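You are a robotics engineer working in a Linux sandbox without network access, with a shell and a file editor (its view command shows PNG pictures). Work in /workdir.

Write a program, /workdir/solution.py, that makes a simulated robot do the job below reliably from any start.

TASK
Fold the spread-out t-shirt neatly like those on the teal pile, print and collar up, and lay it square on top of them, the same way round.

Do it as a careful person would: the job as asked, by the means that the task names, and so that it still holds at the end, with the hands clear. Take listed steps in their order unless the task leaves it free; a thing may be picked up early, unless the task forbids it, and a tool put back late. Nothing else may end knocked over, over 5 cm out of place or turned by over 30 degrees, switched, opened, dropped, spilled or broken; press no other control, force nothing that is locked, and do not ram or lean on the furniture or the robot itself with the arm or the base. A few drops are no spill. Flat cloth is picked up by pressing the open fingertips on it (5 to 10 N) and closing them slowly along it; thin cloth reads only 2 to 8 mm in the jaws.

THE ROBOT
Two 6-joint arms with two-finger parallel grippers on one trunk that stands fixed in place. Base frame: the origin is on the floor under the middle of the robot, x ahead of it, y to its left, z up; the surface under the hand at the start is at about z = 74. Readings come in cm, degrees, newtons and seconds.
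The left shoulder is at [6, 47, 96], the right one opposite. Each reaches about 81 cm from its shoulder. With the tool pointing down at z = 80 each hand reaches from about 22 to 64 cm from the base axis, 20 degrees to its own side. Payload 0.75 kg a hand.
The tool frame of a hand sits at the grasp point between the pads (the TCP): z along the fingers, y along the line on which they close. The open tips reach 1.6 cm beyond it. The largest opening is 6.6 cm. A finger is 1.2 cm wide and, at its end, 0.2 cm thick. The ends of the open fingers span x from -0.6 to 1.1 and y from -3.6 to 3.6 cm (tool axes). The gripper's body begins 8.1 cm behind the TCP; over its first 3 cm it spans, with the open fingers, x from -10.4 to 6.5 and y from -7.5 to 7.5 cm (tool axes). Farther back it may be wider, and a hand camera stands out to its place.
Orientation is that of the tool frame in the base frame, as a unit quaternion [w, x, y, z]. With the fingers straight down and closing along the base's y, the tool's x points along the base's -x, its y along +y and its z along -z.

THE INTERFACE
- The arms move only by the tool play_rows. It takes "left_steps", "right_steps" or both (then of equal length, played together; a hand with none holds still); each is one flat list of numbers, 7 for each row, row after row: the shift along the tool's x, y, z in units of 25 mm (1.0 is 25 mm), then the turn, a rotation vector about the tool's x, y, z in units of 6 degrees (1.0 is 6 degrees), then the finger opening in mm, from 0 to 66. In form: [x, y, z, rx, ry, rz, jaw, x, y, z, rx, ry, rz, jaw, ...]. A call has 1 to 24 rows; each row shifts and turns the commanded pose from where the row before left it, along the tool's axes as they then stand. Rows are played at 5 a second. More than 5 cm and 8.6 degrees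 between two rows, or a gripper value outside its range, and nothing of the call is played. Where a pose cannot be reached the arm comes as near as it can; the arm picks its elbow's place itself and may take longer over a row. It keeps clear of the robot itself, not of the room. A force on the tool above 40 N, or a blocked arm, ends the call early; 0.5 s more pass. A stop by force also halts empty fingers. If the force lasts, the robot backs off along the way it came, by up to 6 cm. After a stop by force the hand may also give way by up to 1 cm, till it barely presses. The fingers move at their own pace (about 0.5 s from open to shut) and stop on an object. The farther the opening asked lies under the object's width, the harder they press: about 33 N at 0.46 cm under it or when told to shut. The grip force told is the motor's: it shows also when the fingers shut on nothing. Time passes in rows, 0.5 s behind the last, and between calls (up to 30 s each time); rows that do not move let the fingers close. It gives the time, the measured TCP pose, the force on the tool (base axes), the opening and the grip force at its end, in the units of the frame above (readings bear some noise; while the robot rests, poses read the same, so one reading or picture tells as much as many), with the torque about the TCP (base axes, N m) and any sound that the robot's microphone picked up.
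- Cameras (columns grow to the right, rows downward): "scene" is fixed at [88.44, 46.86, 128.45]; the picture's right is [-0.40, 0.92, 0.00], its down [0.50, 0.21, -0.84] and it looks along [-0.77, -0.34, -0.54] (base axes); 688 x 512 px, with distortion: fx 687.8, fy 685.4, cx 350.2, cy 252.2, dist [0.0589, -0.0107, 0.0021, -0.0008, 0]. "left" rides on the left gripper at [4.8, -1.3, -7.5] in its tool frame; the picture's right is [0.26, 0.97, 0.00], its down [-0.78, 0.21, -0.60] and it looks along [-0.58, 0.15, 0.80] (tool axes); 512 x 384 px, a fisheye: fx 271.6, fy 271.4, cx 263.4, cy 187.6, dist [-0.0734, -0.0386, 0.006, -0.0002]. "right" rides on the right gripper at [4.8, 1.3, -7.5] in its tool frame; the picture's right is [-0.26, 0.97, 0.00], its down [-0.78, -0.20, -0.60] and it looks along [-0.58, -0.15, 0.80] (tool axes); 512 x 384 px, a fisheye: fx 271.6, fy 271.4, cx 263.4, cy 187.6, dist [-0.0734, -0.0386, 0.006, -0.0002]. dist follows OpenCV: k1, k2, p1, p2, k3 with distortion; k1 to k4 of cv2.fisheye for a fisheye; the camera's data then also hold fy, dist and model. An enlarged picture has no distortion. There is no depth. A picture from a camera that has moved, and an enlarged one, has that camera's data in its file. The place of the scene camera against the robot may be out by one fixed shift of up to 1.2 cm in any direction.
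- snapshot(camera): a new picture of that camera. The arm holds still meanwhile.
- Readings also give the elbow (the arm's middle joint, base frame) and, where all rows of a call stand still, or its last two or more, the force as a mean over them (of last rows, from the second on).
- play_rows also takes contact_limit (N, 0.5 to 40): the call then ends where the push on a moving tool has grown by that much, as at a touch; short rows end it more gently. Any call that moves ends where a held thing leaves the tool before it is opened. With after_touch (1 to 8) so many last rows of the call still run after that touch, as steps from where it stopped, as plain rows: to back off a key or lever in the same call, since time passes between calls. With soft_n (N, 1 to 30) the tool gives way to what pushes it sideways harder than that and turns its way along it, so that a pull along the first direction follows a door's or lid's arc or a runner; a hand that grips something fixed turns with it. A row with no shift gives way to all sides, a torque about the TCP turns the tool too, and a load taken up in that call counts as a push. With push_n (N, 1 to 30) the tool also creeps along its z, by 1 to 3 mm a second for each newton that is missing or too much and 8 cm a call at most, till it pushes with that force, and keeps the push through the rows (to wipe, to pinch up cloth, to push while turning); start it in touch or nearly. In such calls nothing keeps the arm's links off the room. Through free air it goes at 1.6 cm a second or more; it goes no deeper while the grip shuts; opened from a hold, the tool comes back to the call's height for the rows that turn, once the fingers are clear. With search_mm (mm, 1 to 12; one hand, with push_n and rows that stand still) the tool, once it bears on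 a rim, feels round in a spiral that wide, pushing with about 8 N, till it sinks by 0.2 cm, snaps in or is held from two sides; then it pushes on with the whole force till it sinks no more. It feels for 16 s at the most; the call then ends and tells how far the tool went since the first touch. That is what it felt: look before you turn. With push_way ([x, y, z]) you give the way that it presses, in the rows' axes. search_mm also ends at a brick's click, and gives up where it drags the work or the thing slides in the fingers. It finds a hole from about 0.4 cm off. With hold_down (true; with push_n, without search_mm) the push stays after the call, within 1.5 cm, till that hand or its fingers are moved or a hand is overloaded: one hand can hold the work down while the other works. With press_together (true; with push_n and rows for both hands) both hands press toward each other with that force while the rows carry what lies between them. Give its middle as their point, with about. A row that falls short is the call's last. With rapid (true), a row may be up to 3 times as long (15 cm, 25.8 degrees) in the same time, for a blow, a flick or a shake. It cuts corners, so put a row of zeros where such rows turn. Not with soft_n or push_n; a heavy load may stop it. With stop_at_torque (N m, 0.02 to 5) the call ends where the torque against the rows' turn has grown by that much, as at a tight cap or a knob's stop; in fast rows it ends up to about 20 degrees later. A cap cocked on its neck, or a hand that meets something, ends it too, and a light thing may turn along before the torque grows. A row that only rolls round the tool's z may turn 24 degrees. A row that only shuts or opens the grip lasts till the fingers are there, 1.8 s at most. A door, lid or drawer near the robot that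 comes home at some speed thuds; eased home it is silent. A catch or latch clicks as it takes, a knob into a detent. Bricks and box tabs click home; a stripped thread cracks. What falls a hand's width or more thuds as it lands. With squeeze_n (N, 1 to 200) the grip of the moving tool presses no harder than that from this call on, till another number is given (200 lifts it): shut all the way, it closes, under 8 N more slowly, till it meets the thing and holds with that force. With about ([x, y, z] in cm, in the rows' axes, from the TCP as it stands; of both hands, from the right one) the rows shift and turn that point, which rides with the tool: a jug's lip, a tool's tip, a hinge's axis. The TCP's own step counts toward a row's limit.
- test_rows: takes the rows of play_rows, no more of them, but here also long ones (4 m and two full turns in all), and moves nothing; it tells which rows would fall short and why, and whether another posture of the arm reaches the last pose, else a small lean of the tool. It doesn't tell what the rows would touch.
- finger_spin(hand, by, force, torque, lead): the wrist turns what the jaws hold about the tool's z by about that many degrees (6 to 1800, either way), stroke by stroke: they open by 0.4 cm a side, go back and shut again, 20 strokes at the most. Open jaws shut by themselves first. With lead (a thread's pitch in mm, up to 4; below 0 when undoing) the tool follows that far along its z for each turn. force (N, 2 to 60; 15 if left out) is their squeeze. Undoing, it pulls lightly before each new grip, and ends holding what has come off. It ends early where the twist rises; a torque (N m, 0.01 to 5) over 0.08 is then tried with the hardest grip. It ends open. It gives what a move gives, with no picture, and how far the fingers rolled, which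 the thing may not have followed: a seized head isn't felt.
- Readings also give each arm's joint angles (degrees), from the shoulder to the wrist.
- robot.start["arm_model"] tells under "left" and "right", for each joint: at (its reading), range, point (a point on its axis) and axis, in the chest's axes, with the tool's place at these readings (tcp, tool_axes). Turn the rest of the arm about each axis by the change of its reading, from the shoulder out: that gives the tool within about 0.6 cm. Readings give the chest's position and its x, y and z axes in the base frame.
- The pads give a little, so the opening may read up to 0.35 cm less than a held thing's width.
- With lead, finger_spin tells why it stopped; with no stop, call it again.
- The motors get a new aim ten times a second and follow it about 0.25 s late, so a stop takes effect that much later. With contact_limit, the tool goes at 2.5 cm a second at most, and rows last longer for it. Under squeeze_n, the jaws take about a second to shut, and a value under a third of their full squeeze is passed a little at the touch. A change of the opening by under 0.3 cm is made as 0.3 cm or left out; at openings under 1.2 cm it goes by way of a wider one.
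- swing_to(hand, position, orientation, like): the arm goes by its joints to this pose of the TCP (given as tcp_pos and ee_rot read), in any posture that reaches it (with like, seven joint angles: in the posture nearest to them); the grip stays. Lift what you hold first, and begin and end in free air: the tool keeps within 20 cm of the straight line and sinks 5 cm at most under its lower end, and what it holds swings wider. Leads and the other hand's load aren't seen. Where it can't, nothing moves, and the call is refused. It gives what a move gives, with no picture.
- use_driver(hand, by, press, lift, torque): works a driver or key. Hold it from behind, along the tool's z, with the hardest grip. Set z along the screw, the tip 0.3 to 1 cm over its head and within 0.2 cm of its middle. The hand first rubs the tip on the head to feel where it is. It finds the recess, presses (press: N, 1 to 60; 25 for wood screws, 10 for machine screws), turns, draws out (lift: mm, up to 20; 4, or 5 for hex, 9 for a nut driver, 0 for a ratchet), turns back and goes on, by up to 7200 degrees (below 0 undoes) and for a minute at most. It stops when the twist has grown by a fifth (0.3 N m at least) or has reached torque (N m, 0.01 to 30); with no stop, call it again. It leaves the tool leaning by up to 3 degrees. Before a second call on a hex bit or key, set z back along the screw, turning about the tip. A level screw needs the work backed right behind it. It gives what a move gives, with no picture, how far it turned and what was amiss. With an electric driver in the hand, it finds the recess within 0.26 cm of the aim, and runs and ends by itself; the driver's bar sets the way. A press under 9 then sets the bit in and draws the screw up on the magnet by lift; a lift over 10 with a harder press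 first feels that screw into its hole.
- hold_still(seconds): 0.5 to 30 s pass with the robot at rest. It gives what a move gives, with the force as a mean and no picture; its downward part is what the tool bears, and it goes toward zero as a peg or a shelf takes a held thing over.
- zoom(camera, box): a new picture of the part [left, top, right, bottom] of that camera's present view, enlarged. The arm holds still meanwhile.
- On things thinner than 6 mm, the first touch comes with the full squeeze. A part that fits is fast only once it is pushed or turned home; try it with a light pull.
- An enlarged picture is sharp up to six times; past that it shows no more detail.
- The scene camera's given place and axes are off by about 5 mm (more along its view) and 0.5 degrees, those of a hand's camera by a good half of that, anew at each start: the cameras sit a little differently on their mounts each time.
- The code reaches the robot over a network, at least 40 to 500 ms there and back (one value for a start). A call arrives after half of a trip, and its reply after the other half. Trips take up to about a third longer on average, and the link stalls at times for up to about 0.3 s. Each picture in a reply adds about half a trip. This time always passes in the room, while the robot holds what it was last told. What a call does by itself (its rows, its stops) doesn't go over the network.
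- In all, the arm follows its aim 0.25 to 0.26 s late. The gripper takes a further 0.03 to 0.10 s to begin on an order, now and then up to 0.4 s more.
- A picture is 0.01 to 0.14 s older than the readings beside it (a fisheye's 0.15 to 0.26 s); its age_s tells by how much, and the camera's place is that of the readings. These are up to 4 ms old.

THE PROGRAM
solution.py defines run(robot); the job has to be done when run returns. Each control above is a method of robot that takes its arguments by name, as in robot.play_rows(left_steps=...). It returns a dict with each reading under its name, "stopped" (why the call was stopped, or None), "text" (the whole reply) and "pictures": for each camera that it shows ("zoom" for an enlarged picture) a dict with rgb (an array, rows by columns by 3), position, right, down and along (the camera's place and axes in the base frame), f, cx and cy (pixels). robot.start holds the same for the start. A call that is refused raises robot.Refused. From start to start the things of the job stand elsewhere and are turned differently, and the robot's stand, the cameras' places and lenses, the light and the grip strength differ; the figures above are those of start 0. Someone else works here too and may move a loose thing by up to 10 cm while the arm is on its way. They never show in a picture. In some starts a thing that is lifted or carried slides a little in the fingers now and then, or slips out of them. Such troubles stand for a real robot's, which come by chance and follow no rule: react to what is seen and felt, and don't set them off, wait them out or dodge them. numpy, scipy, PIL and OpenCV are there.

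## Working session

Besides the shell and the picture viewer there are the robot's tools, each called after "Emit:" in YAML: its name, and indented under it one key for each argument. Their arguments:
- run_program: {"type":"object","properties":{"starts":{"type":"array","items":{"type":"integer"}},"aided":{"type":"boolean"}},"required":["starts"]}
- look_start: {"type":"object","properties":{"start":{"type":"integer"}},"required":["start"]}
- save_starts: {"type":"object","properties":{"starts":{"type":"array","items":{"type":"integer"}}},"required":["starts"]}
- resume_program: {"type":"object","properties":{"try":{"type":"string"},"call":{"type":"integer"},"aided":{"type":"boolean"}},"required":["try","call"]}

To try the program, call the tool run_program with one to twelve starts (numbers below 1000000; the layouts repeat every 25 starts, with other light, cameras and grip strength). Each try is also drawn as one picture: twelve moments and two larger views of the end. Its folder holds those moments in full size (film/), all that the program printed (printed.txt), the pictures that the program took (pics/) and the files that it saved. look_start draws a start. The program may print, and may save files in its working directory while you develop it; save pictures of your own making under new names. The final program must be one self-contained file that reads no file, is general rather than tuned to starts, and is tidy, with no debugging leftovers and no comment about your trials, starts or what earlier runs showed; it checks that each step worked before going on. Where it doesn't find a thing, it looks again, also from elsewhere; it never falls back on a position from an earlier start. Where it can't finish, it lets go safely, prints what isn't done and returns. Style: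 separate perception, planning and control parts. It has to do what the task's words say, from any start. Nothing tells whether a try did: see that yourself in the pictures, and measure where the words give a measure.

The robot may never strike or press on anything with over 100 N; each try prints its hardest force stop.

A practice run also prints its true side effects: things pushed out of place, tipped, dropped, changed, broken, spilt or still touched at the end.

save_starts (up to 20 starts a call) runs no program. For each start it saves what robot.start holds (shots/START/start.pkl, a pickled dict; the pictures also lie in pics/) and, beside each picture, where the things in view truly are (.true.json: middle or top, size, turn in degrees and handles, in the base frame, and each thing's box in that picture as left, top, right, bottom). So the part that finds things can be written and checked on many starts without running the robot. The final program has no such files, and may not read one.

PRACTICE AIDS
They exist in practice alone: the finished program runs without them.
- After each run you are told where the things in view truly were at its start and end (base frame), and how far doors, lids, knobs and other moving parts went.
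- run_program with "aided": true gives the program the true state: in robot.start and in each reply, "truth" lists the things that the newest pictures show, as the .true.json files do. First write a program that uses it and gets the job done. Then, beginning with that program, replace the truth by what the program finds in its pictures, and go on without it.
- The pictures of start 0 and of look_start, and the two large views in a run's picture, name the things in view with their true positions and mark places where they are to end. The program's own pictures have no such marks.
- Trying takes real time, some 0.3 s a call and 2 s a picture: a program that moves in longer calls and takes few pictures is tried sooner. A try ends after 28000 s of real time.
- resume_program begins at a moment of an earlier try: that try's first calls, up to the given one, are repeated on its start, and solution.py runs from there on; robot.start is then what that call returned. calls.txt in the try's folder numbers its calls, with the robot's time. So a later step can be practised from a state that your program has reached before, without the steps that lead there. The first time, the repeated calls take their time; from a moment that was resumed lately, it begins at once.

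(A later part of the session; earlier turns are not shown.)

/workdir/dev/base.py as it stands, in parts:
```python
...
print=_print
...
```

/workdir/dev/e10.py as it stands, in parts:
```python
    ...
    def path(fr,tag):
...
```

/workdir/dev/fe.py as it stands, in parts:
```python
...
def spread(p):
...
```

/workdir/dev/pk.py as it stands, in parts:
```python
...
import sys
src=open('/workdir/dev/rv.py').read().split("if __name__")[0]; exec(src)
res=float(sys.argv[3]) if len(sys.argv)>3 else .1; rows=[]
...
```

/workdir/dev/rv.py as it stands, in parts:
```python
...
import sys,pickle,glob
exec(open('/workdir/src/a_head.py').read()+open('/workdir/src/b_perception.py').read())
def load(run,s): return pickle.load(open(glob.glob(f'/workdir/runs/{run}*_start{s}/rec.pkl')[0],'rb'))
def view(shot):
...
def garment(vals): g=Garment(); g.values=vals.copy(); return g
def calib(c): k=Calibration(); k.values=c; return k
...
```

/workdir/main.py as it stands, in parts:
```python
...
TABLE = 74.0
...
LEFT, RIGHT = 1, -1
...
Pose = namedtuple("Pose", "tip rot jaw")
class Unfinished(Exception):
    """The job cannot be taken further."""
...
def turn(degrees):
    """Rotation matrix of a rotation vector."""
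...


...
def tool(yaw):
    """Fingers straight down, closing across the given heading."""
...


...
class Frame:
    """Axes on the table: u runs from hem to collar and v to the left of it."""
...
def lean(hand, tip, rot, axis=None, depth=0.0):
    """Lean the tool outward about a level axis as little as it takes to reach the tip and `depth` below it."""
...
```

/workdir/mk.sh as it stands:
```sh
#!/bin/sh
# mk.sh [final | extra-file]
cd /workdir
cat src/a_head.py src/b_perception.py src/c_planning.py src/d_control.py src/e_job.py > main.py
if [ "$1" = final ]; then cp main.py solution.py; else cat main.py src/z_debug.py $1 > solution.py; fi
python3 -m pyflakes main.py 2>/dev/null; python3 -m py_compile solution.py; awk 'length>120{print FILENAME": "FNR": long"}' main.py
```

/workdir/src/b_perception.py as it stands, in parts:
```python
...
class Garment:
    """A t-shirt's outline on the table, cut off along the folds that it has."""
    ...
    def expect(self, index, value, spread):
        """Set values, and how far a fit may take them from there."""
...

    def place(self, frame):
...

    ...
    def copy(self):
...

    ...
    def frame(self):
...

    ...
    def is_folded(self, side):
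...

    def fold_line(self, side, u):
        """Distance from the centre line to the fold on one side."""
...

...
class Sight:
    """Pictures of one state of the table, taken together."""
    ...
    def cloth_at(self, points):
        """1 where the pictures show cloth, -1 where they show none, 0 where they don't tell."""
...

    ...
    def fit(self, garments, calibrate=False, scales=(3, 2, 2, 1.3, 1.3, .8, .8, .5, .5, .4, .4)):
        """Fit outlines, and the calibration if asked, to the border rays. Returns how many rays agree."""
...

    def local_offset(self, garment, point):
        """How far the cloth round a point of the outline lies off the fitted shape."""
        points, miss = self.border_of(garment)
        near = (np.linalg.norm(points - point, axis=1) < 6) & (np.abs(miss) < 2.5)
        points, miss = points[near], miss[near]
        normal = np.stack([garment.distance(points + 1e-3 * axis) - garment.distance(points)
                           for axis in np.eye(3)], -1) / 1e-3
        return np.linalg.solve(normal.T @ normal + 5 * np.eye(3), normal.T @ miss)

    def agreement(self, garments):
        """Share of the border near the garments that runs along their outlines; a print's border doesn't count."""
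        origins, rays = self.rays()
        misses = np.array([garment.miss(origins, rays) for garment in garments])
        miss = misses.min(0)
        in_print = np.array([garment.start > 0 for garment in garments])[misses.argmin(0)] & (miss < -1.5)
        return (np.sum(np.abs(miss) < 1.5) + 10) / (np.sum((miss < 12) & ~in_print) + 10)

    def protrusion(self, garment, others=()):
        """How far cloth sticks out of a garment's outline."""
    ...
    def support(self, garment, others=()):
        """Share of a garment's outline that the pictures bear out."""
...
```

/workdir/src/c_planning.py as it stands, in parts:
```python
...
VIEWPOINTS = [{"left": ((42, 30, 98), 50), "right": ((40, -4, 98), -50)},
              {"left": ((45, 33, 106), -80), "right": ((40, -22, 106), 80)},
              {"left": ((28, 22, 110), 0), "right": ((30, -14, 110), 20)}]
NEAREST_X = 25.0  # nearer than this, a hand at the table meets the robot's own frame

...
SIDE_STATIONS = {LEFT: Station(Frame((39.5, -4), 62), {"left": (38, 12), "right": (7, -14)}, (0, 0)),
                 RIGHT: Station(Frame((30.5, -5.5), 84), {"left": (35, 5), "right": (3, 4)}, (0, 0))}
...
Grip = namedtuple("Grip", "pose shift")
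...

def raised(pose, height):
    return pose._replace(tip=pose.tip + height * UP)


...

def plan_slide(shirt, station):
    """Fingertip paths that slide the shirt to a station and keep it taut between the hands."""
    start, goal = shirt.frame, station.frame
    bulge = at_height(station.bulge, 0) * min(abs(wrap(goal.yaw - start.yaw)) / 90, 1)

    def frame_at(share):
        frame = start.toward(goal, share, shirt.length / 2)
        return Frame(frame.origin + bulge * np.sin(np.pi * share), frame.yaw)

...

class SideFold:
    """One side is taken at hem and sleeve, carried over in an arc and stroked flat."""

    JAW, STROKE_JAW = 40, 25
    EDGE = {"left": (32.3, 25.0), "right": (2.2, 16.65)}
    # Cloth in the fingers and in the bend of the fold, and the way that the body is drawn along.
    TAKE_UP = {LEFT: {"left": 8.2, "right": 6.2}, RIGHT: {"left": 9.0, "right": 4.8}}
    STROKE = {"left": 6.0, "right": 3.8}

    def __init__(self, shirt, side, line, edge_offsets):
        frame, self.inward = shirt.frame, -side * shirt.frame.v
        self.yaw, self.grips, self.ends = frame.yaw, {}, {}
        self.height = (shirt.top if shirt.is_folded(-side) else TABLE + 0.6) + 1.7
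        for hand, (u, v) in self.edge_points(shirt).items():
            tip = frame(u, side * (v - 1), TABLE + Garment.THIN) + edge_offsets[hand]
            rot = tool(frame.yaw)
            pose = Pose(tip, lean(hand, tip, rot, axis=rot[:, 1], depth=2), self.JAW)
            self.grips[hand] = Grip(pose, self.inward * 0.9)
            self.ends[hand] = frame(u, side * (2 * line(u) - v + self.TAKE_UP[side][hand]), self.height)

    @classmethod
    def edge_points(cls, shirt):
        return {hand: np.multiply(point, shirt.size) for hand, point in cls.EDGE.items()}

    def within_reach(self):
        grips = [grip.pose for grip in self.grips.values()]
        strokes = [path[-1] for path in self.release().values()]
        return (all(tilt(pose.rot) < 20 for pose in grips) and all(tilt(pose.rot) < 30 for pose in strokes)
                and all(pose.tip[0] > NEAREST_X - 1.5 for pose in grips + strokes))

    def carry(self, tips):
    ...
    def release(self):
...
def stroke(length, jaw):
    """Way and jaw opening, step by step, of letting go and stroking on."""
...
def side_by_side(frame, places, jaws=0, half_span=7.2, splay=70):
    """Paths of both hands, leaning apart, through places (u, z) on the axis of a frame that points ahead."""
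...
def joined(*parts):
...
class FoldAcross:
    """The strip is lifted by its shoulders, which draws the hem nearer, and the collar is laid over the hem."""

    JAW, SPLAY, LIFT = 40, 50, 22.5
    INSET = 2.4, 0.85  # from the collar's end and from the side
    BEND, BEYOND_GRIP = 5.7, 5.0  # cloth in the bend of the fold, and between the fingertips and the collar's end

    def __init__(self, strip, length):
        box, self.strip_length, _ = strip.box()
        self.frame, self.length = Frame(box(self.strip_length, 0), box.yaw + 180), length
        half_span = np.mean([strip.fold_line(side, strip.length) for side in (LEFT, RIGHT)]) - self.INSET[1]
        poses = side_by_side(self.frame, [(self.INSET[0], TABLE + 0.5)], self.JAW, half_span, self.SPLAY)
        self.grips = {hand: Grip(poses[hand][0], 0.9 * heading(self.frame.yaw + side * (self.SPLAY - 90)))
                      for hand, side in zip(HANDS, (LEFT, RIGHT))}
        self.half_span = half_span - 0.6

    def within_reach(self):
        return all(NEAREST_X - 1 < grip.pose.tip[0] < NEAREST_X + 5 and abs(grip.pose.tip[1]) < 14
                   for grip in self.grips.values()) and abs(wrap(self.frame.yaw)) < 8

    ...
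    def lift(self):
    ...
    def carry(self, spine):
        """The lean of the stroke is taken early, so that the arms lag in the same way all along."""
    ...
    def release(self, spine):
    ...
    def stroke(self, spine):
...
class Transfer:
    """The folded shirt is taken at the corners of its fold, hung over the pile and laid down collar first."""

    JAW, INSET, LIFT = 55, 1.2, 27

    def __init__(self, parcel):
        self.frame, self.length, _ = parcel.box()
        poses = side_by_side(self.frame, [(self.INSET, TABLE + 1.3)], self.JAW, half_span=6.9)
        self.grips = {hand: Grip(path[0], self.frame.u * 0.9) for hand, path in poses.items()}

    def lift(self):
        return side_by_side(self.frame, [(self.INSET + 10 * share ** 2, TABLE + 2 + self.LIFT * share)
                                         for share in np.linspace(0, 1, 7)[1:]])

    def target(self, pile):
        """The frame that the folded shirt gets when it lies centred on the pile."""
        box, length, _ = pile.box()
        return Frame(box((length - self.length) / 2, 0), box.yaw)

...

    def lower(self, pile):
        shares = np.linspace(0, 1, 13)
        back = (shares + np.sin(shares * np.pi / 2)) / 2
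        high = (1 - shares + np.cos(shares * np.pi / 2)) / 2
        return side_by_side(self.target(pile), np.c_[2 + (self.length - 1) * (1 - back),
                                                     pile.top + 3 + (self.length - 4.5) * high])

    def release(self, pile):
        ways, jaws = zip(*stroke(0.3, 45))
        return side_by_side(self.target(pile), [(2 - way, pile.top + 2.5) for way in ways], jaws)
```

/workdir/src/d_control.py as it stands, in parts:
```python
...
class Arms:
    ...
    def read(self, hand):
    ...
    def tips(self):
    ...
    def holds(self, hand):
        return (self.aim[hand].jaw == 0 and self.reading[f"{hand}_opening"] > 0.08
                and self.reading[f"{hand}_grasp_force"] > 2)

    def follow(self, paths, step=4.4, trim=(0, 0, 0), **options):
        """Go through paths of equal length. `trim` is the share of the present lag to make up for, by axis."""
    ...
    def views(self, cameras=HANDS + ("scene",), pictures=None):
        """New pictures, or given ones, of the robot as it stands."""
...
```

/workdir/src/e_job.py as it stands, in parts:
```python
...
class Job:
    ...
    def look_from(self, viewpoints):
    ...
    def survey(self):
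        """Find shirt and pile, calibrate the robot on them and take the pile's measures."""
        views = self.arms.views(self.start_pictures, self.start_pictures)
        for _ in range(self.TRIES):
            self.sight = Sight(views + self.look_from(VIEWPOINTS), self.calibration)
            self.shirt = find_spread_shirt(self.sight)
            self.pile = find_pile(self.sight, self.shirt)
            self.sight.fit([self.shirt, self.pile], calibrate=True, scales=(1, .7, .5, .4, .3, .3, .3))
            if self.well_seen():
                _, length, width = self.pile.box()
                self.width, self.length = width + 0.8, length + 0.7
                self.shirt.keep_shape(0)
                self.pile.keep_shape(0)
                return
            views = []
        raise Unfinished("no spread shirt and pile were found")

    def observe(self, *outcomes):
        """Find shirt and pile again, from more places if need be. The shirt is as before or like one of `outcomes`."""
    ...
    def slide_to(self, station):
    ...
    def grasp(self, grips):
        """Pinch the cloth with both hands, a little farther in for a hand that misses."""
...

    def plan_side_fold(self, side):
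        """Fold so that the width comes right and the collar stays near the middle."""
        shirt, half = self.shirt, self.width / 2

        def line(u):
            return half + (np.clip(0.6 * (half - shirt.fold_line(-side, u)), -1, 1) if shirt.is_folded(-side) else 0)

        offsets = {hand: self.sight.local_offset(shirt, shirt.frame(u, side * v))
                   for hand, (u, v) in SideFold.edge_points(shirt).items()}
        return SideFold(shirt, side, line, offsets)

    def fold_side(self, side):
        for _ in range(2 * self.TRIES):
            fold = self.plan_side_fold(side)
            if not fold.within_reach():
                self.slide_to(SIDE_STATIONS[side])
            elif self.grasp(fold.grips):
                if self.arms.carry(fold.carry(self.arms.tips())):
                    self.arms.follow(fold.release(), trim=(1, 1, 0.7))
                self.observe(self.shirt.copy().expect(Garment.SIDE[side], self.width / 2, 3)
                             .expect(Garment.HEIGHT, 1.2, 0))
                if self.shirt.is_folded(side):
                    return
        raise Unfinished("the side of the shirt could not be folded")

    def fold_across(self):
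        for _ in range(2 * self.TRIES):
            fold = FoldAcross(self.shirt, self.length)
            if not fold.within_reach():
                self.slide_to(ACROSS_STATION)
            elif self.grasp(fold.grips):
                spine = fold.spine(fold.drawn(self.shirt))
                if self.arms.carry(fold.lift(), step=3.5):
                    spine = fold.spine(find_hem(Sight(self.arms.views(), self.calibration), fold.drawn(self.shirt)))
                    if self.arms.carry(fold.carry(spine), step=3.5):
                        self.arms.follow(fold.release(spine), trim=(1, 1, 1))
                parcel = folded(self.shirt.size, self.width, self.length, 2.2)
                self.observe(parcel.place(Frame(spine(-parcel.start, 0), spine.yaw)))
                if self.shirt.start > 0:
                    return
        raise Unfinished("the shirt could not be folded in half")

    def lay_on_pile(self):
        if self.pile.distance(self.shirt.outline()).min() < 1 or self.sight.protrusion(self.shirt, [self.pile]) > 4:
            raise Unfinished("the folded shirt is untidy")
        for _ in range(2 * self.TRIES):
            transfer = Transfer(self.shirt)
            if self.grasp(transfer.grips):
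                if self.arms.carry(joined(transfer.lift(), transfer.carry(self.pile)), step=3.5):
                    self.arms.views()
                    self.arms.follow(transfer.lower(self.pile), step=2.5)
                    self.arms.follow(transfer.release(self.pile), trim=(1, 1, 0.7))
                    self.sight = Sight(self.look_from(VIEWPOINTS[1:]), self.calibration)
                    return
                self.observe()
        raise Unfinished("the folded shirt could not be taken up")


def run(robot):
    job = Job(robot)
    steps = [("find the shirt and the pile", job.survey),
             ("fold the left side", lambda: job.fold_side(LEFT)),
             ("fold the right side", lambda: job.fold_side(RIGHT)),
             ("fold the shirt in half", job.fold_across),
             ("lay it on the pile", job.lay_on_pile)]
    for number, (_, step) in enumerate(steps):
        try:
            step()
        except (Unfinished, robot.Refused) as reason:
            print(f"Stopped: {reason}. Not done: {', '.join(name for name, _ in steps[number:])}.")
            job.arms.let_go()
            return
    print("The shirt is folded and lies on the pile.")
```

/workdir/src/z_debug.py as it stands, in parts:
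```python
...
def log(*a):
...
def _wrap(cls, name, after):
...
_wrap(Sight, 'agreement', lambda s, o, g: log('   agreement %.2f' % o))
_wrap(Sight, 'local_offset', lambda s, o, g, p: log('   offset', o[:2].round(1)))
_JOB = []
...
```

View /workdir/pics/s.png

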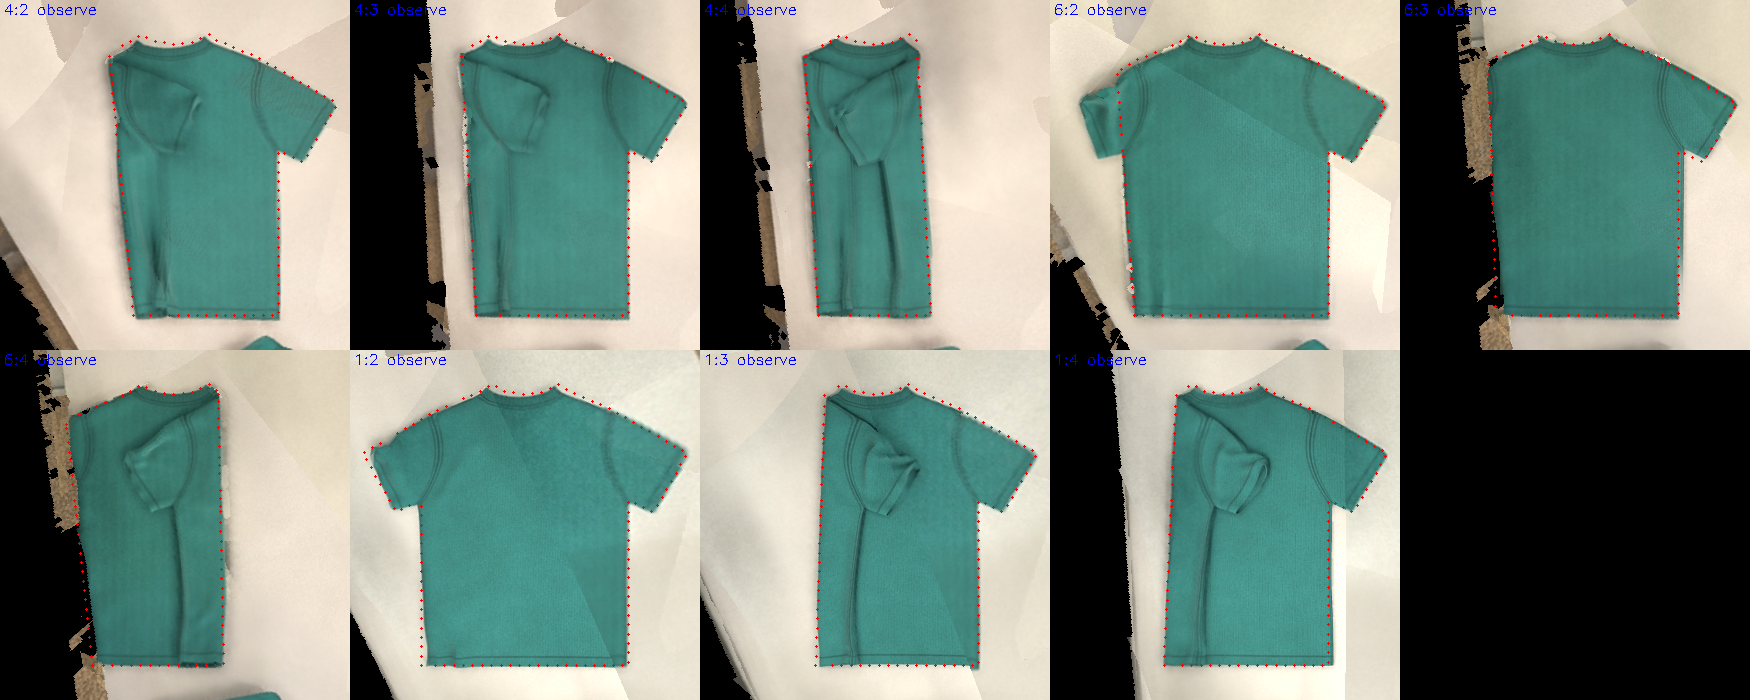

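```bash
cd /workdir; cp -r src src_018; python3 - <<'EOF'
import re
def sub(path, old, new, count=1):
    s=open(path).read(); assert old in s, (path, old); open(path,'w').write(s.replace(old,new,count))
P='src/b_perception.py'
s=open(P).read()
a=s.index("    def local_offset("); b=s.index("    def agreement(")
s=s[:a]+'''    def edge(self, frame, u, side, expected):
        """How far to one side the cloth reaches at a place along a frame."""
        vs = np.arange(4, expected + 2, 0.1)
        cloth = self.cloth_at(np.array([frame(u, side * v, TABLE + Garment.THIN) for v in vs]))
        bare = np.flatnonzero(cloth < 0)
        return vs[bare[0]] if len(bare) else expected

'''+s[b:]
s+='''

def find_pile_below(sight, pile):
    """The pile as it is seen past a hanging shirt: where it was, unless it clearly lies elsewhere."""
    if sight.support(pile) > 0.3:
        return pile
    trials = [pile.copy().place(Frame(pile.frame.origin + (x, y, 0), pile.frame.yaw))
              for x in range(-8, 9, 4) for y in range(-8, 9, 4)]
    moved = max(trials, key=lambda trial: sight.fit([trial], scales=(2, 1.3, .8, .5, .5)))
    return moved if sight.support(moved) > 0.3 else pile
'''
open(P,'w').write(s)

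P='src/c_planning.py'
s=open(P).read()
a=s.index("class SideFold:"); b=s.index("    def within_reach(self):",a)
s=s[:a]+'''class SideFold:
    """One side is taken at hem and sleeve, carried over in an arc and stroked flat."""

    JAW, STROKE_JAW = 40, 25
    EDGE = {"left": (32.3, 25.0), "right": (2.2, 16.65)}
    # Cloth in the fingers and in the bend of the fold, and the way that the body is drawn along.
    TAKE_UP = {LEFT: {"left": 8.8, "right": 6.8}, RIGHT: {"left": 9.8, "right": 5.4}}
    STROKE = {"left": 6.0, "right": 3.8}

    def __init__(self, shirt, side, line, edges):
        frame, self.inward = shirt.frame, -side * shirt.frame.v
        self.yaw, self.grips, self.ends = frame.yaw, {}, {}
        self.height = (shirt.top if shirt.is_folded(-side) else TABLE + 0.6) + 1.7
        for hand, (u, v) in edges.items():
            tip, rot = frame(u, side * (v - 1), TABLE + Garment.THIN), tool(frame.yaw)
            pose = Pose(tip, lean(hand, tip, rot, axis=rot[:, 1], depth=2), self.JAW)
            self.grips[hand] = Grip(pose, self.inward * 0.9)
            self.ends[hand] = frame(u, side * min(2 * line(u) - v + self.TAKE_UP[side][hand], v - 2), self.height)

'''+s[b:]
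open(P,'w').write(s)
sub(P,'''def raised(pose, height):''','''def viewpoints_over(pile):
    """The right hand's camera above each long side of the pile in turn."""
    return [{"left": VIEWPOINTS[2]["left"], "right": (pile.middle + (0, -7 * side, 32), 80 * side)}
            for side in (LEFT, RIGHT)]


def raised(pose, height):''')
sub(P,'''def plan_slide(shirt, station):''','''def fold_line(shirt, side, width):
    """Where to fold a side, by u. A strip opens a little as it hangs, most at the shoulders, so it starts narrower."""
    def line(u):
        half = (width - np.interp(u / shirt.length, (0, 1), SPRING_BACK)) / 2
        return half + (np.clip(0.6 * (half - shirt.fold_line(-side, u)), -1, 1) if shirt.is_folded(-side) else 0)
    return line


def plan_slide(shirt, station):''')
sub(P,'''NEAREST_X = 25.0 ''','''SPRING_BACK = 0.8, 2.0  # width that a strip gains at hem and shoulders when it is handled
NEAREST_X = 25.0 ''')
sub(P,'''    BEND, BEYOND_GRIP = 5.7, 5.0  # cloth in the bend of the fold, and between the fingertips and the collar's end''',
'''    BEND, BEYOND_GRIP = 5.1, 8.2  # cloth in the bend of the fold, and from where the hands let go to the collar's end''')
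sub(P,"NEAREST_X - 1 < grip.pose.tip[0] < NEAREST_X + 5","NEAREST_X + 0.5 < grip.pose.tip[0] < NEAREST_X + 5.5")
sub(P,'''        """The frame that the folded shirt gets when it lies centred on the pile."""
        box, length, _ = pile.box()
        return Frame(box((length - self.length) / 2, 0), box.yaw)''','''        """The frame of the folded shirt lying centred on the pile, as nearly as the robot's frame allows."""
        box, length, _ = pile.box()
        start = (length - self.length) / 2
        return Frame(box(start + max(NEAREST_X - 0.7 - box(start + self.OVERHANG, 0)[0], 0), 0), box.yaw)''')
sub(P,"    JAW, INSET, LIFT = 55, 1.2, 27\n","    JAW, INSET, LIFT = 55, 1.2, 27\n    OVERHANG = 2.0  # of the fold, behind the fingertips\n")
sub(P,'''np.c_[2 + (self.length - 1) * (1 - back),
                                                     pile.top + 3 + (self.length - 4.5) * high])''','''np.c_[self.OVERHANG + (self.length - 1) * (1 - back),
                                                     pile.top + 3 + (self.length - 4.5) * high])''')
sub(P,'''        ways, jaws = zip(*stroke(0.3, 45))
        return side_by_side(self.target(pile), [(2 - way, pile.top + 2.5) for way in ways], jaws)''','''        return side_by_side(self.target(pile), [(self.OVERHANG, pile.top + 2.7)] * 4, (0, 28, 28, 28))''')

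sub('src/d_control.py','_grasp_force"] > 2)','_grasp_force"] > 0.7)')

P='src/e_job.py'
s=open(P).read()
a=s.index("    def plan_side_fold("); b=s.index("    def fold_across(")
s=s[:a]+'''    def fold_side(self, side):
        for _ in range(2 * self.TRIES):
            line = fold_line(self.shirt, side, self.width)
            edges = {hand: (u, self.sight.edge(self.shirt.frame, u, side, v))
                     for hand, (u, v) in zip(SideFold.EDGE, np.array(list(SideFold.EDGE.values())) * self.shirt.size)}
            fold = SideFold(self.shirt, side, line, edges)
            if not fold.within_reach():
                self.slide_to(SIDE_STATIONS[side])
            elif self.grasp(fold.grips):
                if self.arms.carry(fold.carry(self.arms.tips())):
                    self.arms.follow(fold.release(), trim=(1, 1, 0.7))
                wanted = [line(0), line(self.shirt.length)]
                self.observe(self.shirt.copy().expect(Garment.SIDE[side], wanted, 3).expect(Garment.HEIGHT, 1.2, 0))
                if max(self.shirt.values[Garment.SIDE[side]] - wanted) < 4:
                    return
        raise Unfinished("the side of the shirt could not be folded")

'''+s[b:]
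a=s.index("    def lay_on_pile("); b=s.index("def run(robot)")
s=s[:a]+'''    def lay_on_pile(self):
        if self.sight.protrusion(self.shirt, [self.pile]) > 4:
            raise Unfinished("the folded shirt is untidy")
        for _ in range(2 * self.TRIES):
            transfer = Transfer(self.shirt)
            if self.grasp(transfer.grips):
                if self.arms.carry(joined(transfer.lift(), transfer.carry(self.pile)), step=3.5):
                    self.pile = find_pile_below(Sight(self.arms.views(), self.calibration), self.pile)
                    self.arms.follow(transfer.lower(self.pile), step=2.5)
                    self.arms.follow(transfer.release(self.pile), trim=(1, 1, 0.7))
                    self.sight = Sight(self.look_from(viewpoints_over(self.pile)), self.calibration)
                    return
                self.observe()
        raise Unfinished("the folded shirt could not be taken up")


'''+s[b:]
s=s.replace('''                _, length, width = self.pile.box()
                self.width, self.length = width + 0.8, length + 0.7
''','''                _, length, self.width = self.pile.box()
                self.length = length + 0.6
''')
open(P,'w').write(s)
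P='src/z_debug.py'
sub(P,"_wrap(Sight, 'local_offset', lambda s, o, g, p: log('   offset', o[:2].round(1)))","_wrap(Sight, 'edge', lambda s, o, f, u, side, e: log('   edge %.1f' % (o - e)))")
EOF
./mk.sh; cat > dev/t6.py <<'EOF'
import sys,time; sys.path.insert(0,'/workdir/dev')
from rv import *
for s in (0,1,4,7,8):
    st,rec=load('018',s); S=rec['states']
    out=[]
    for i,side in ((1,1),(3,-1)):
        tag,n,gv,pv,c,T=S[i+(s==1 and i>1)]; g=garment(gv); si=Sight([view(x) for x in rec['shots'][n-6:n]],calib(c))
        out+=[round(si.edge(g.frame,u*g.size,side,v*g.size)-v*g.size,1) for u,v in ((32.3,25),(2.2,16.65))]
    tag,n,gv,pv,c,T=[x for x in S if x[0]=='final'][0]
    si=Sight([view(x) for x in rec['shots'][n-9:n-6]],calib(c)); p=garment(pv); p.prior=p.values.copy(); p.spread[3:]=0
    res=[]
    for d in ((0,0,0),(5,-3,0),(-2,7,8),(3,3,-10),(0,-9,0)):
        q=p.copy().place(Frame(p.frame.origin+(d[0],d[1],0),p.frame.yaw+d[2])); t=time.time(); r=find_pile_below(si,q)
        res.append((round(si.support(q),2),(r.middle-p.middle)[:2].round(1).tolist(),round(time.time()-t,1)))
    print(s,out,res)
EOF
python3 dev/t6.py; grep target runs/018_start*/log.txt | cut -c1-70
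```

```text
0 [np.float64(0.1), np.float64(-0.4), np.float64(0.2), np.float64(0.0)] [(np.float64(0.84), [0.0, 0.0], 0.0), (np.float64(0.39), [5.0, -3.0], 0.0), (np.float64(0.22), [0.1, -0.3], 0.3), (np.float64(0.51), [2.8, -2.9], 0.0), (np.float64(0.57), [0.0, -9.0], 0.0)]
1 [np.float64(0.2), np.float64(-0.2), np.float64(0.3), np.float64(0.2)] [(np.float64(0.8), [0.0, 0.0], 0.0), (np.float64(0.36), [5.0, -3.0], 0.0), (np.float64(0.24), [6.6, 1.0], 0.3), (np.float64(0.53), [2.8, -2.9], 0.0), (np.float64(0.55), [0.0, -9.0], 0.0)]
4 [np.float64(0.2), np.float64(-0.1), np.float64(0.3), np.float64(0.1)] [(np.float64(0.93), [0.0, 0.0], 0.0), (np.float64(0.32), [5.0, -3.0], 0.0), (np.float64(0.2), [-0.3, -0.4], 0.3), (np.float64(0.74), [2.7, -2.9], 0.0), (np.float64(0.43), [0.0, -9.0], 0.0)]
7 [np.float64(0.2), np.float64(-0.0), np.float64(0.4), np.float64(-0.1)] [(np.float64(0.83), [0.0, 0.0], 0.0), (np.float64(0.35), [5.0, -3.0], 0.0), (np.float64(0.07), [-0.6, -0.5], 0.2), (np.float64(0.57), [3.0, -2.9], 0.0), (np.float64(0.35), [0.0, -9.0], 0.0)]
8 [np.float64(0.3), np.float64(-0.1), np.float64(0.2), np.float64(0.2)] [(np.float64(0.96), [0.0, 0.0], 0.0), (np.float64(0.47), [5.0, -3.0], 0.0), (np.float64(0.18), [0.3, -0.3], 0.3), (np.float64(0.39), [2.8, -2.9], 0.0), (np.float64(0.37), [0.0, -9.0], 0.0)]
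runs/018_start0/log.txt:   target 18.4 23.1 top 77.4 {'left': [-1.1, -
runs/018_start1/log.txt:   target 18.1 22.6 top 77.6 {'left': [-0.5, -
runs/018_start4/log.txt:   target 18.2 22.7 top 77.9 {'left': [-0.9, -
runs/018_start6/log.txt:   target 18.5 23.0 top 77.7 {'left': [0.0, -0
runs/018_start7/log.txt:   target 18.2 23.1 top 77.9 {'left': [1.3, -0
runs/018_start8/log.txt:   target 18.1 23.0 top 77.7 {'left': [-0.2, -
```

```bash
cd /workdir; python3 - <<'EOF'
def sub(path, old, new, count=1):
    s=open(path).read(); assert old in s, (path, old); open(path,'w').write(s.replace(old,new,count))
P='src/b_perception.py'
s=open(P).read(); a=s.index("def find_pile_below")
s=s[:a]+'''def find_pile_below(sight, pile):
    """The pile as it is seen past a hanging shirt: where it was, unless it clearly lies elsewhere."""
    if sight.support(pile) > 0.75:
        return pile
    trials = [pile.copy().place(Frame(pile.frame.origin + (x, y, 0), pile.frame.yaw))
              for x in range(-9, 10, 3) for y in range(-9, 10, 3)]
    for trial in trials:
        sight.fit([trial], scales=(2, 1.3, .8, .5, .5))
    moved = max(trials, key=sight.support)
    return moved if sight.support(moved) > sight.support(pile) + 0.15 else pile
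'''
open(P,'w').write(s)
P='src/c_planning.py'
s=open(P).read(); a=s.index("    def lower(self, pile):"); b=s.index("    def release(self, pile):")
s=s[:a]+'''    def lower(self, pile):
        shares = np.linspace(0, 1, 13)
        back = (shares + np.sin(shares * np.pi / 2)) / 2
        high = (1 - shares + np.cos(shares * np.pi / 2)) / 2
        way = zip(self.OVERHANG + (self.length - 1) * (1 - back), pile.top + 3 + (self.length - 4.5) * high)
        return side_by_side(self.target(pile), [(self.length + 1, pile.top + self.length + 2.5), *way])

'''+s[b:]
open(P,'w').write(s)
sub(P,"        self.half_span = half_span - 0.6\n","        self.half_span = half_span - self.GATHER\n")
sub(P,"    INSET = 2.4, 0.85  # from the collar's end and from the side\n","    INSET = 2.4, 0.85  # from the collar's end and from the side\n    GATHER = 0.6  # way of each hand toward the middle as it closes\n")
import pickle,glob
tab={}
for s in range(12):
    st=pickle.load(open(f'shots/{s}/start.pkl','rb')); tab[tuple(round(float(v)) for v in st['left_tcp_pos']+st['right_tcp_pos'])]=s
print(tab); assert len(tab)==12
open('dev/which.py','w').write(f'''
_TAB = {tab}
def _which(robot):
    p = np.array(list(robot.start['left_tcp_pos']) + list(robot.start['right_tcp_pos']))
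    return _TAB[min(_TAB, key=lambda k: np.linalg.norm(p - k))]
''')
open('dev/v19.py','w').write('''
_run2 = run
def run(robot):
    global SPRING_BACK, find_pile_below
    s = _which(robot)
    if s % 2: SPRING_BACK = 1.0, 3.2
    if s // 2 % 2: FoldAcross.GATHER = 1.3
    if s // 4 == 1: FoldAcross.SPLAY = 35; FoldAcross.INSET = 2.9, 0.6
    log('VARIANT', s, SPRING_BACK, FoldAcross.GATHER, FoldAcross.SPLAY)
    _run2(robot)
''')
EOF
python3 dev/t6.py | sed 's/np.float64//g'; ./mk.sh "dev/which.py dev/v19.py"; ./mk.sh dev/which.py; cat dev/v19.py >> solution.py; sed -n 1,200p dev/mock.py | head -120
```

```text
{(43, 40, 107, 29, 0, 94): 0, (39, 32, 104, 34, -8, 102): 1, (40, 35, 97, 29, -2, 94): 2, (35, 23, 105, 34, -8, 101): 3, (47, 37, 99, 29, 1, 99): 4, (44, 33, 100, 29, -2, 94): 5, (33, 26, 108, 29, -2, 107): 6, (46, 35, 101, 28, -7, 106): 7, (36, 30, 106, 29, -1, 100): 8, (37, 28, 100, 29, 0, 100): 9, (36, 27, 105, 35, -3, 97): 10, (35, 22, 101, 29, -2, 107): 11}
0 [(0.1), (-0.4), (0.2), (0.0)] [((0.84), [0.0, 0.0], 0.0), ((0.39), [0.1, -0.3], 0.6), ((0.22), [-0.4, -0.3], 0.6), ((0.51), [-0.5, -0.8], 0.6), ((0.57), [0.0, -0.3], 0.6)]
1 [(0.2), (-0.2), (0.3), (0.2)] [((0.8), [0.0, 0.0], 0.0), ((0.36), [-0.3, -0.7], 0.6), ((0.24), [-0.3, -0.0], 0.6), ((0.53), [-0.3, -0.6], 0.6), ((0.55), [-0.2, -0.7], 0.6)]
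4 [(0.2), (-0.1), (0.3), (0.1)] [((0.93), [0.0, 0.0], 0.0), ((0.32), [-0.5, -0.7], 0.7), ((0.2), [-0.6, -0.3], 0.6), ((0.74), [-0.7, -0.9], 0.7), ((0.43), [-0.6, -0.7], 0.7)]
7 [(0.2), (-0.0), (0.4), (-0.1)] [((0.83), [0.0, 0.0], 0.0), ((0.35), [-1.3, -2.0], 0.6), ((0.07), [-0.6, -0.6], 0.5), ((0.57), [-0.8, -0.7], 0.6), ((0.35), [-0.8, -0.5], 0.5)]
8 [(0.3), (-0.1), (0.2), (0.2)] [((0.96), [0.0, 0.0], 0.0), ((0.47), [0.3, -0.5], 0.7), ((0.18), [0.2, -0.4], 0.6), ((0.39), [0.2, -0.5], 0.7), ((0.37), [0.2, -0.4], 0.7)]
import sys,pickle,os; sys.path.insert(0,'/workdir/dev'); os.makedirs('/tmp/mock',exist_ok=True); os.chdir('/tmp/mock')
src=open('/workdir/solution.py').read(); exec(src)
import base as B
def orth(M): u,_,vt=np.linalg.svd(M); return u@vt
MP={'left':np.array([4.8,-1.3,-7.5]),'right':np.array([4.8,1.3,-7.5])}
MR={'left':orth(np.array([[.26,.97,0],[-.78,.21,-.6],[-.58,.15,.8]]).T),'right':orth(np.array([[-.26,.97,0],[-.78,-.2,-.6],[-.58,-.15,.8]]).T)}
ST=pickle.load(open('/workdir/runs/006_start0/shots.pkl','rb'))[0]
BOX=np.array([(x,y,z) for x in np.linspace(-10.4,6.5,8) for y in np.linspace(-7.5,7.5,7) for z in (-8.1,-11.1,-15)])
class Mock:
    class Refused(Exception): pass
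    def __init__(s,shirt,pile):
        s.p={h:np.array(ST[h+'_tcp_pos'],float) for h in HANDS}; s.R={h:B.qmat(ST[h+'_ee_rot']) for h in HANDS}; s.j={h:66 for h in HANDS}; s.t=0; s.shirt=shirt; s.pile=pile; s.held={h:0 for h in HANDS}; s.n=0
        s.start=s.read(); s.start['pictures']={c:s.pic(c) for c in ST['pictures']}
    def read(s):
        r={'stopped':None,'text':'','time_s':s.t}
        for h in HANDS:
            q=Rotation.from_matrix(s.R[h]).as_quat(); J=B.ik(h,s.p[h]+1.6*s.R[h][:,2],s.R[h])
            r.update({h+'_tcp_pos':list(s.p[h]),h+'_ee_rot':[q[3],*q[:3]],h+'_opening':max(s.j[h]/10,s.held[h]),h+'_force':[0,0,0],h+'_grasp_force':30,h+'_joint angles':[0]*6 if J is None else J})
        return r
    def pic(s,c):
        p=dict(ST['pictures'][c])
        if c in HANDS:
            M=s.R[c]@MR[c]; p.update(position=s.p[c]+s.R[c]@MP[c],right=M[:,0],down=M[:,1],along=M[:,2])
        H,W=p['rgb'].shape[:2]; uv=np.stack(np.meshgrid(np.arange(0,W,2.)+.5,np.arange(0,H,2.)+.5),-1).reshape(-1,1,2)
        K=np.array([[p['f'],0,p['cx']],[0,p['fy'],p['cy']],[0,0,1]]); xy=(cv2.fisheye.undistortPoints if c in HANDS else cv2.undistortPoints)(uv,K,np.array(p['dist'],float)).reshape(-1,2)
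        d=np.c_[xy,np.ones(len(xy))]@np.array([p['right'],p['down'],p['along']]); d[:,2]=np.minimum(d[:,2],-.01); o=np.tile(p['position'],(len(d),1))
        j=_JOB[0] if _JOB else None; g=j.shirt if j and j.width else s.shirt
        m=np.minimum(g.miss(o,d),s.pile.miss(o,d))<0; im=np.where(m[:,None],[35,120,110],[200,198,195])
        if j and j.width and g.start>0: im[np.linalg.norm(strike(o,d,g.top)[:,:2]-g.middle[:2],axis=1)<4]=[240,200,80]
        im[np.linalg.norm(strike(o,d,s.pile.top)[:,:2]-s.pile.middle[:2],axis=1)<4]=[240,200,80]
        im=cv2.resize(im.reshape(H//2,W//2,3).astype(np.uint8),(W,H))
        if c in HANDS: im[ST['pictures'][c]['rgb'].max(2)<60]=20
        p['rgb']=im; return p
    def snapshot(s,camera): return {'pictures':{camera:s.pic(camera)}}
    def play_rows(s,**k):
        s.n+=1; n=max(len(k.get(h+'_steps',[])) for h in HANDS)//7; assert 1<=n<=24; w=set(); s.t+=n/5+.5; gap=99; low=99
        for i in range(n):
            for h in HANDS:
                if h+'_steps' not in k: continue
                r=np.array(k[h+'_steps'][7*i:7*i+7]); assert np.linalg.norm(r[:3])<=2 and np.linalg.norm(r[3:6])*6<=8.6 and 0<=r[6]<=66
                s.p[h]=s.p[h]+s.R[h]@r[:3]*2.5; s.R[h]=s.R[h]@turn(r[3:6]*6)
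                if r[6]>0: s.held[h]=0
                elif s.j[h]>0 and 'push_n' in k: s.held[h]=.3
                s.j[h]=r[6]; tip=s.p[h]+1.6*s.R[h][:,2]; q=B.ik(h,tip,s.R[h])
                if q is None or q[1]>69 or q[4]>124 or abs(q[5])>170 or tip[0]<22: w.add(f'{h} limit {tip.round(0)}')
            a,b=[s.p[h]+BOX@s.R[h].T for h in HANDS]; gap=min(gap,np.linalg.norm(a[:,None]-b,axis=2).min()); ab=np.r_[a,b]
            low=min(low,(ab[:,2]-np.where(s.pile.distance(ab)<1,s.pile.top,74)).min())
        if w or gap<3 or low<3.5: print('call',s.n,'gap %.1f low %.1f'%(gap,low),list(w)[:2],s.p['left'].round(0),s.p['right'].round(0))
        return s.read()
_obs=Job.observe
def _o(j,*a):
    if a: j.shirt=a[-1].copy()
    _obs(j,*a)
Job.observe=_o
for sh,pl in (((25,14,8),(38.1,-22.5)),((18.5,20,-6),(33.1,-27.5))):
    _JOB.clear(); pile=folded(1,17.8,22,3.9); pile.place(Frame((pl[0]-(pile.start+pile.length)/2,pl[1]),0))
    m=Mock(Garment().place(Frame(sh[:2],sh[2])),pile); run(m); print('time',m.t,'calls',m.n)
```

```bash
cd /workdir; python3 dev/mock.py 2>&1 | tail -40; grep -E "STATE|PARCEL|edge" /tmp/mock/log.txt | cut -c1-170 | tail -14
```

```text
call 39 gap 3.5 low 3.4 [] [29.  0. 77.] [58. -3. 77.]
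call 40 gap 1.3 low 7.4 [] [ 45.  33. 108.] [ 40. -22. 108.]
call 43 gap 0.6 low 11.0 [] [27.  7. 83.] [27. -8. 83.]
call 44 gap 0.6 low 4.5 [] [27.  7. 77.] [27. -7. 77.]
call 45 gap 0.0 low 4.1 [] [28.  7. 76.] [28. -7. 76.]
call 46 gap 0.3 low 6.0 [] [28.  7. 78.] [28. -7. 78.]
call 47 gap 0.3 low 7.7 [] [28.  7. 99.] [28. -7. 99.]
call 48 gap 0.2 low 7.3 [] [53.  7. 80.] [53. -7. 80.]
call 49 gap 0.3 low 6.3 [] [57.  7. 79.] [57. -7. 79.]
call 50 gap 0.2 low 13.2 [] [ 45.  33. 108.] [ 40. -22. 108.]
call 53 gap 0.1 low 11.8 [] [40.  7. 84.] [40. -7. 84.]
call 54 gap 0.1 low 5.4 [] [40.  7. 78.] [40. -7. 78.]
call 55 gap 0.1 low 5.0 [] [41.  7. 77.] [41. -7. 77.]
call 56 gap 0.1 low 6.8 [] [41.  7. 79.] [41. -7. 79.]
call 57 gap 0.7 low 10.0 [] [ 50. -14. 104.] [ 50. -30. 105.]
call 58 gap 3.0 low 11.8 [] [ 29. -15.  82.] [ 29. -30.  83.]
call 59 gap 3.0 low 11.5 [] [ 29. -15.  82.] [ 29. -30.  82.]
The shirt is folded and lies on the pile.
time 160.7 calls 61
call 41 gap 1.3 low 8.7 [] [ 45.  33. 108.] [ 40. -22. 108.]
call 44 gap 0.7 low 10.9 [] [27.  7. 83.] [27. -7. 83.]
call 45 gap 0.7 low 4.5 [] [27.  7. 77.] [27. -7. 77.]
call 46 gap 0.1 low 4.1 [] [28.  7. 76.] [28. -7. 76.]
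call 47 gap 0.3 low 5.9 [] [28.  7. 78.] [28. -7. 78.]
call 48 gap 0.3 low 7.7 [] [28.  7. 99.] [28. -7. 99.]
call 49 gap 0.2 low 10.1 [] [53.  7. 80.] [53. -7. 80.]
call 50 gap 0.2 low 9.1 [] [57.  7. 79.] [57. -7. 79.]
call 51 gap 0.2 low 13.1 [] [ 45.  33. 108.] [ 40. -22. 108.]
call 54 gap 0.1 low 11.8 [] [40.  7. 84.] [40. -7. 84.]
call 55 gap 0.1 low 5.4 [] [40.  7. 77.] [40. -7. 78.]
call 56 gap 0.1 low 5.0 [] [41.  7. 77.] [41. -7. 77.]
call 57 gap 0.1 low 6.8 [] [41.  7. 79.] [41. -7. 79.]
call 58 gap 0.7 low 10.0 [] [ 45. -19. 104.] [ 46. -35. 105.]
The shirt is folded and lies on the pile.
time 162.6 calls 62
STATE observe shots=105 pose=[39.5 -4.5 61.9] size=1.001 h=1.2 folds=[  8.6   8.   99.   99.  -99.  -99. ] sup=1.00/1.00 miss=-0.3..0.3 pile=[ 33.1 -27.5] 0.1
   edge 0.1
   edge -0.1
STATE observe shots=114 pose=[30.4 -6.  84. ] size=1.001 h=1.2 folds=[  8.6   8.   99.   99.  -99.  -99. ] sup=1.00/1.00 miss=-0.3..0.4 pile=[ 33.1 -27.5] 0.1
   edge 0.1
   edge 0.0
STATE observe shots=123 pose=[30.4 -6.  83.9] size=1.001 h=1.2 folds=[  8.6   8.    8.5   7.9 -99.  -99. ] sup=1.00/1.00 miss=-0.3..0.2 pile=[ 33.1 -27.5] 0.1
STATE observe shots=132 pose=[ 69.9  -0.2 179.8] size=1.001 h=1.2 folds=[  8.5   8.    8.6   7.9 -99.  -99. ] sup=1.00/1.00 miss=-0.2..0.3 pile=[ 33.1 -27.5] 0.1
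STATE observe shots=144 pose=[16.1 -0.2  0.1] size=1.001 h=2.2 folds=[ 9.   8.9  8.9  8.9 22.5 22.4] sup=1.00/1.00 miss=-0.2..0.2 pile=[ 33.1 -27.5] 0.1
   PARCEL at [38.5 -0.1] yaw 0.0 L=22.7 W=17.9 out=0.2 print=54
STATE final shots=156 pose=[16.1 -0.2  0.1] size=1.001 h=2.2 folds=[ 9.   8.9  8.9  8.9 22.5 22.4] sup=1.00/1.00 miss=-0.2..0.2 pile=[ 33.1 -27.5] 0.1
   PARCEL at [38.5 -0.1] yaw 0.0 L=22.7 W=17.9 out=0.2 print=58
STATE end shots=156 pose=[16.1 -0.2  0.1] size=1.001 h=2.2 folds=[ 9.   8.9  8.9  8.9 22.5 22.4] sup=1.00/1.00 miss=-0.2..0.2 pile=[ 33.1 -27.5] 0.1
   PARCEL at [38.5 -0.1] yaw 0.0 L=22.7 W=17.9 out=0.2 print=58
```

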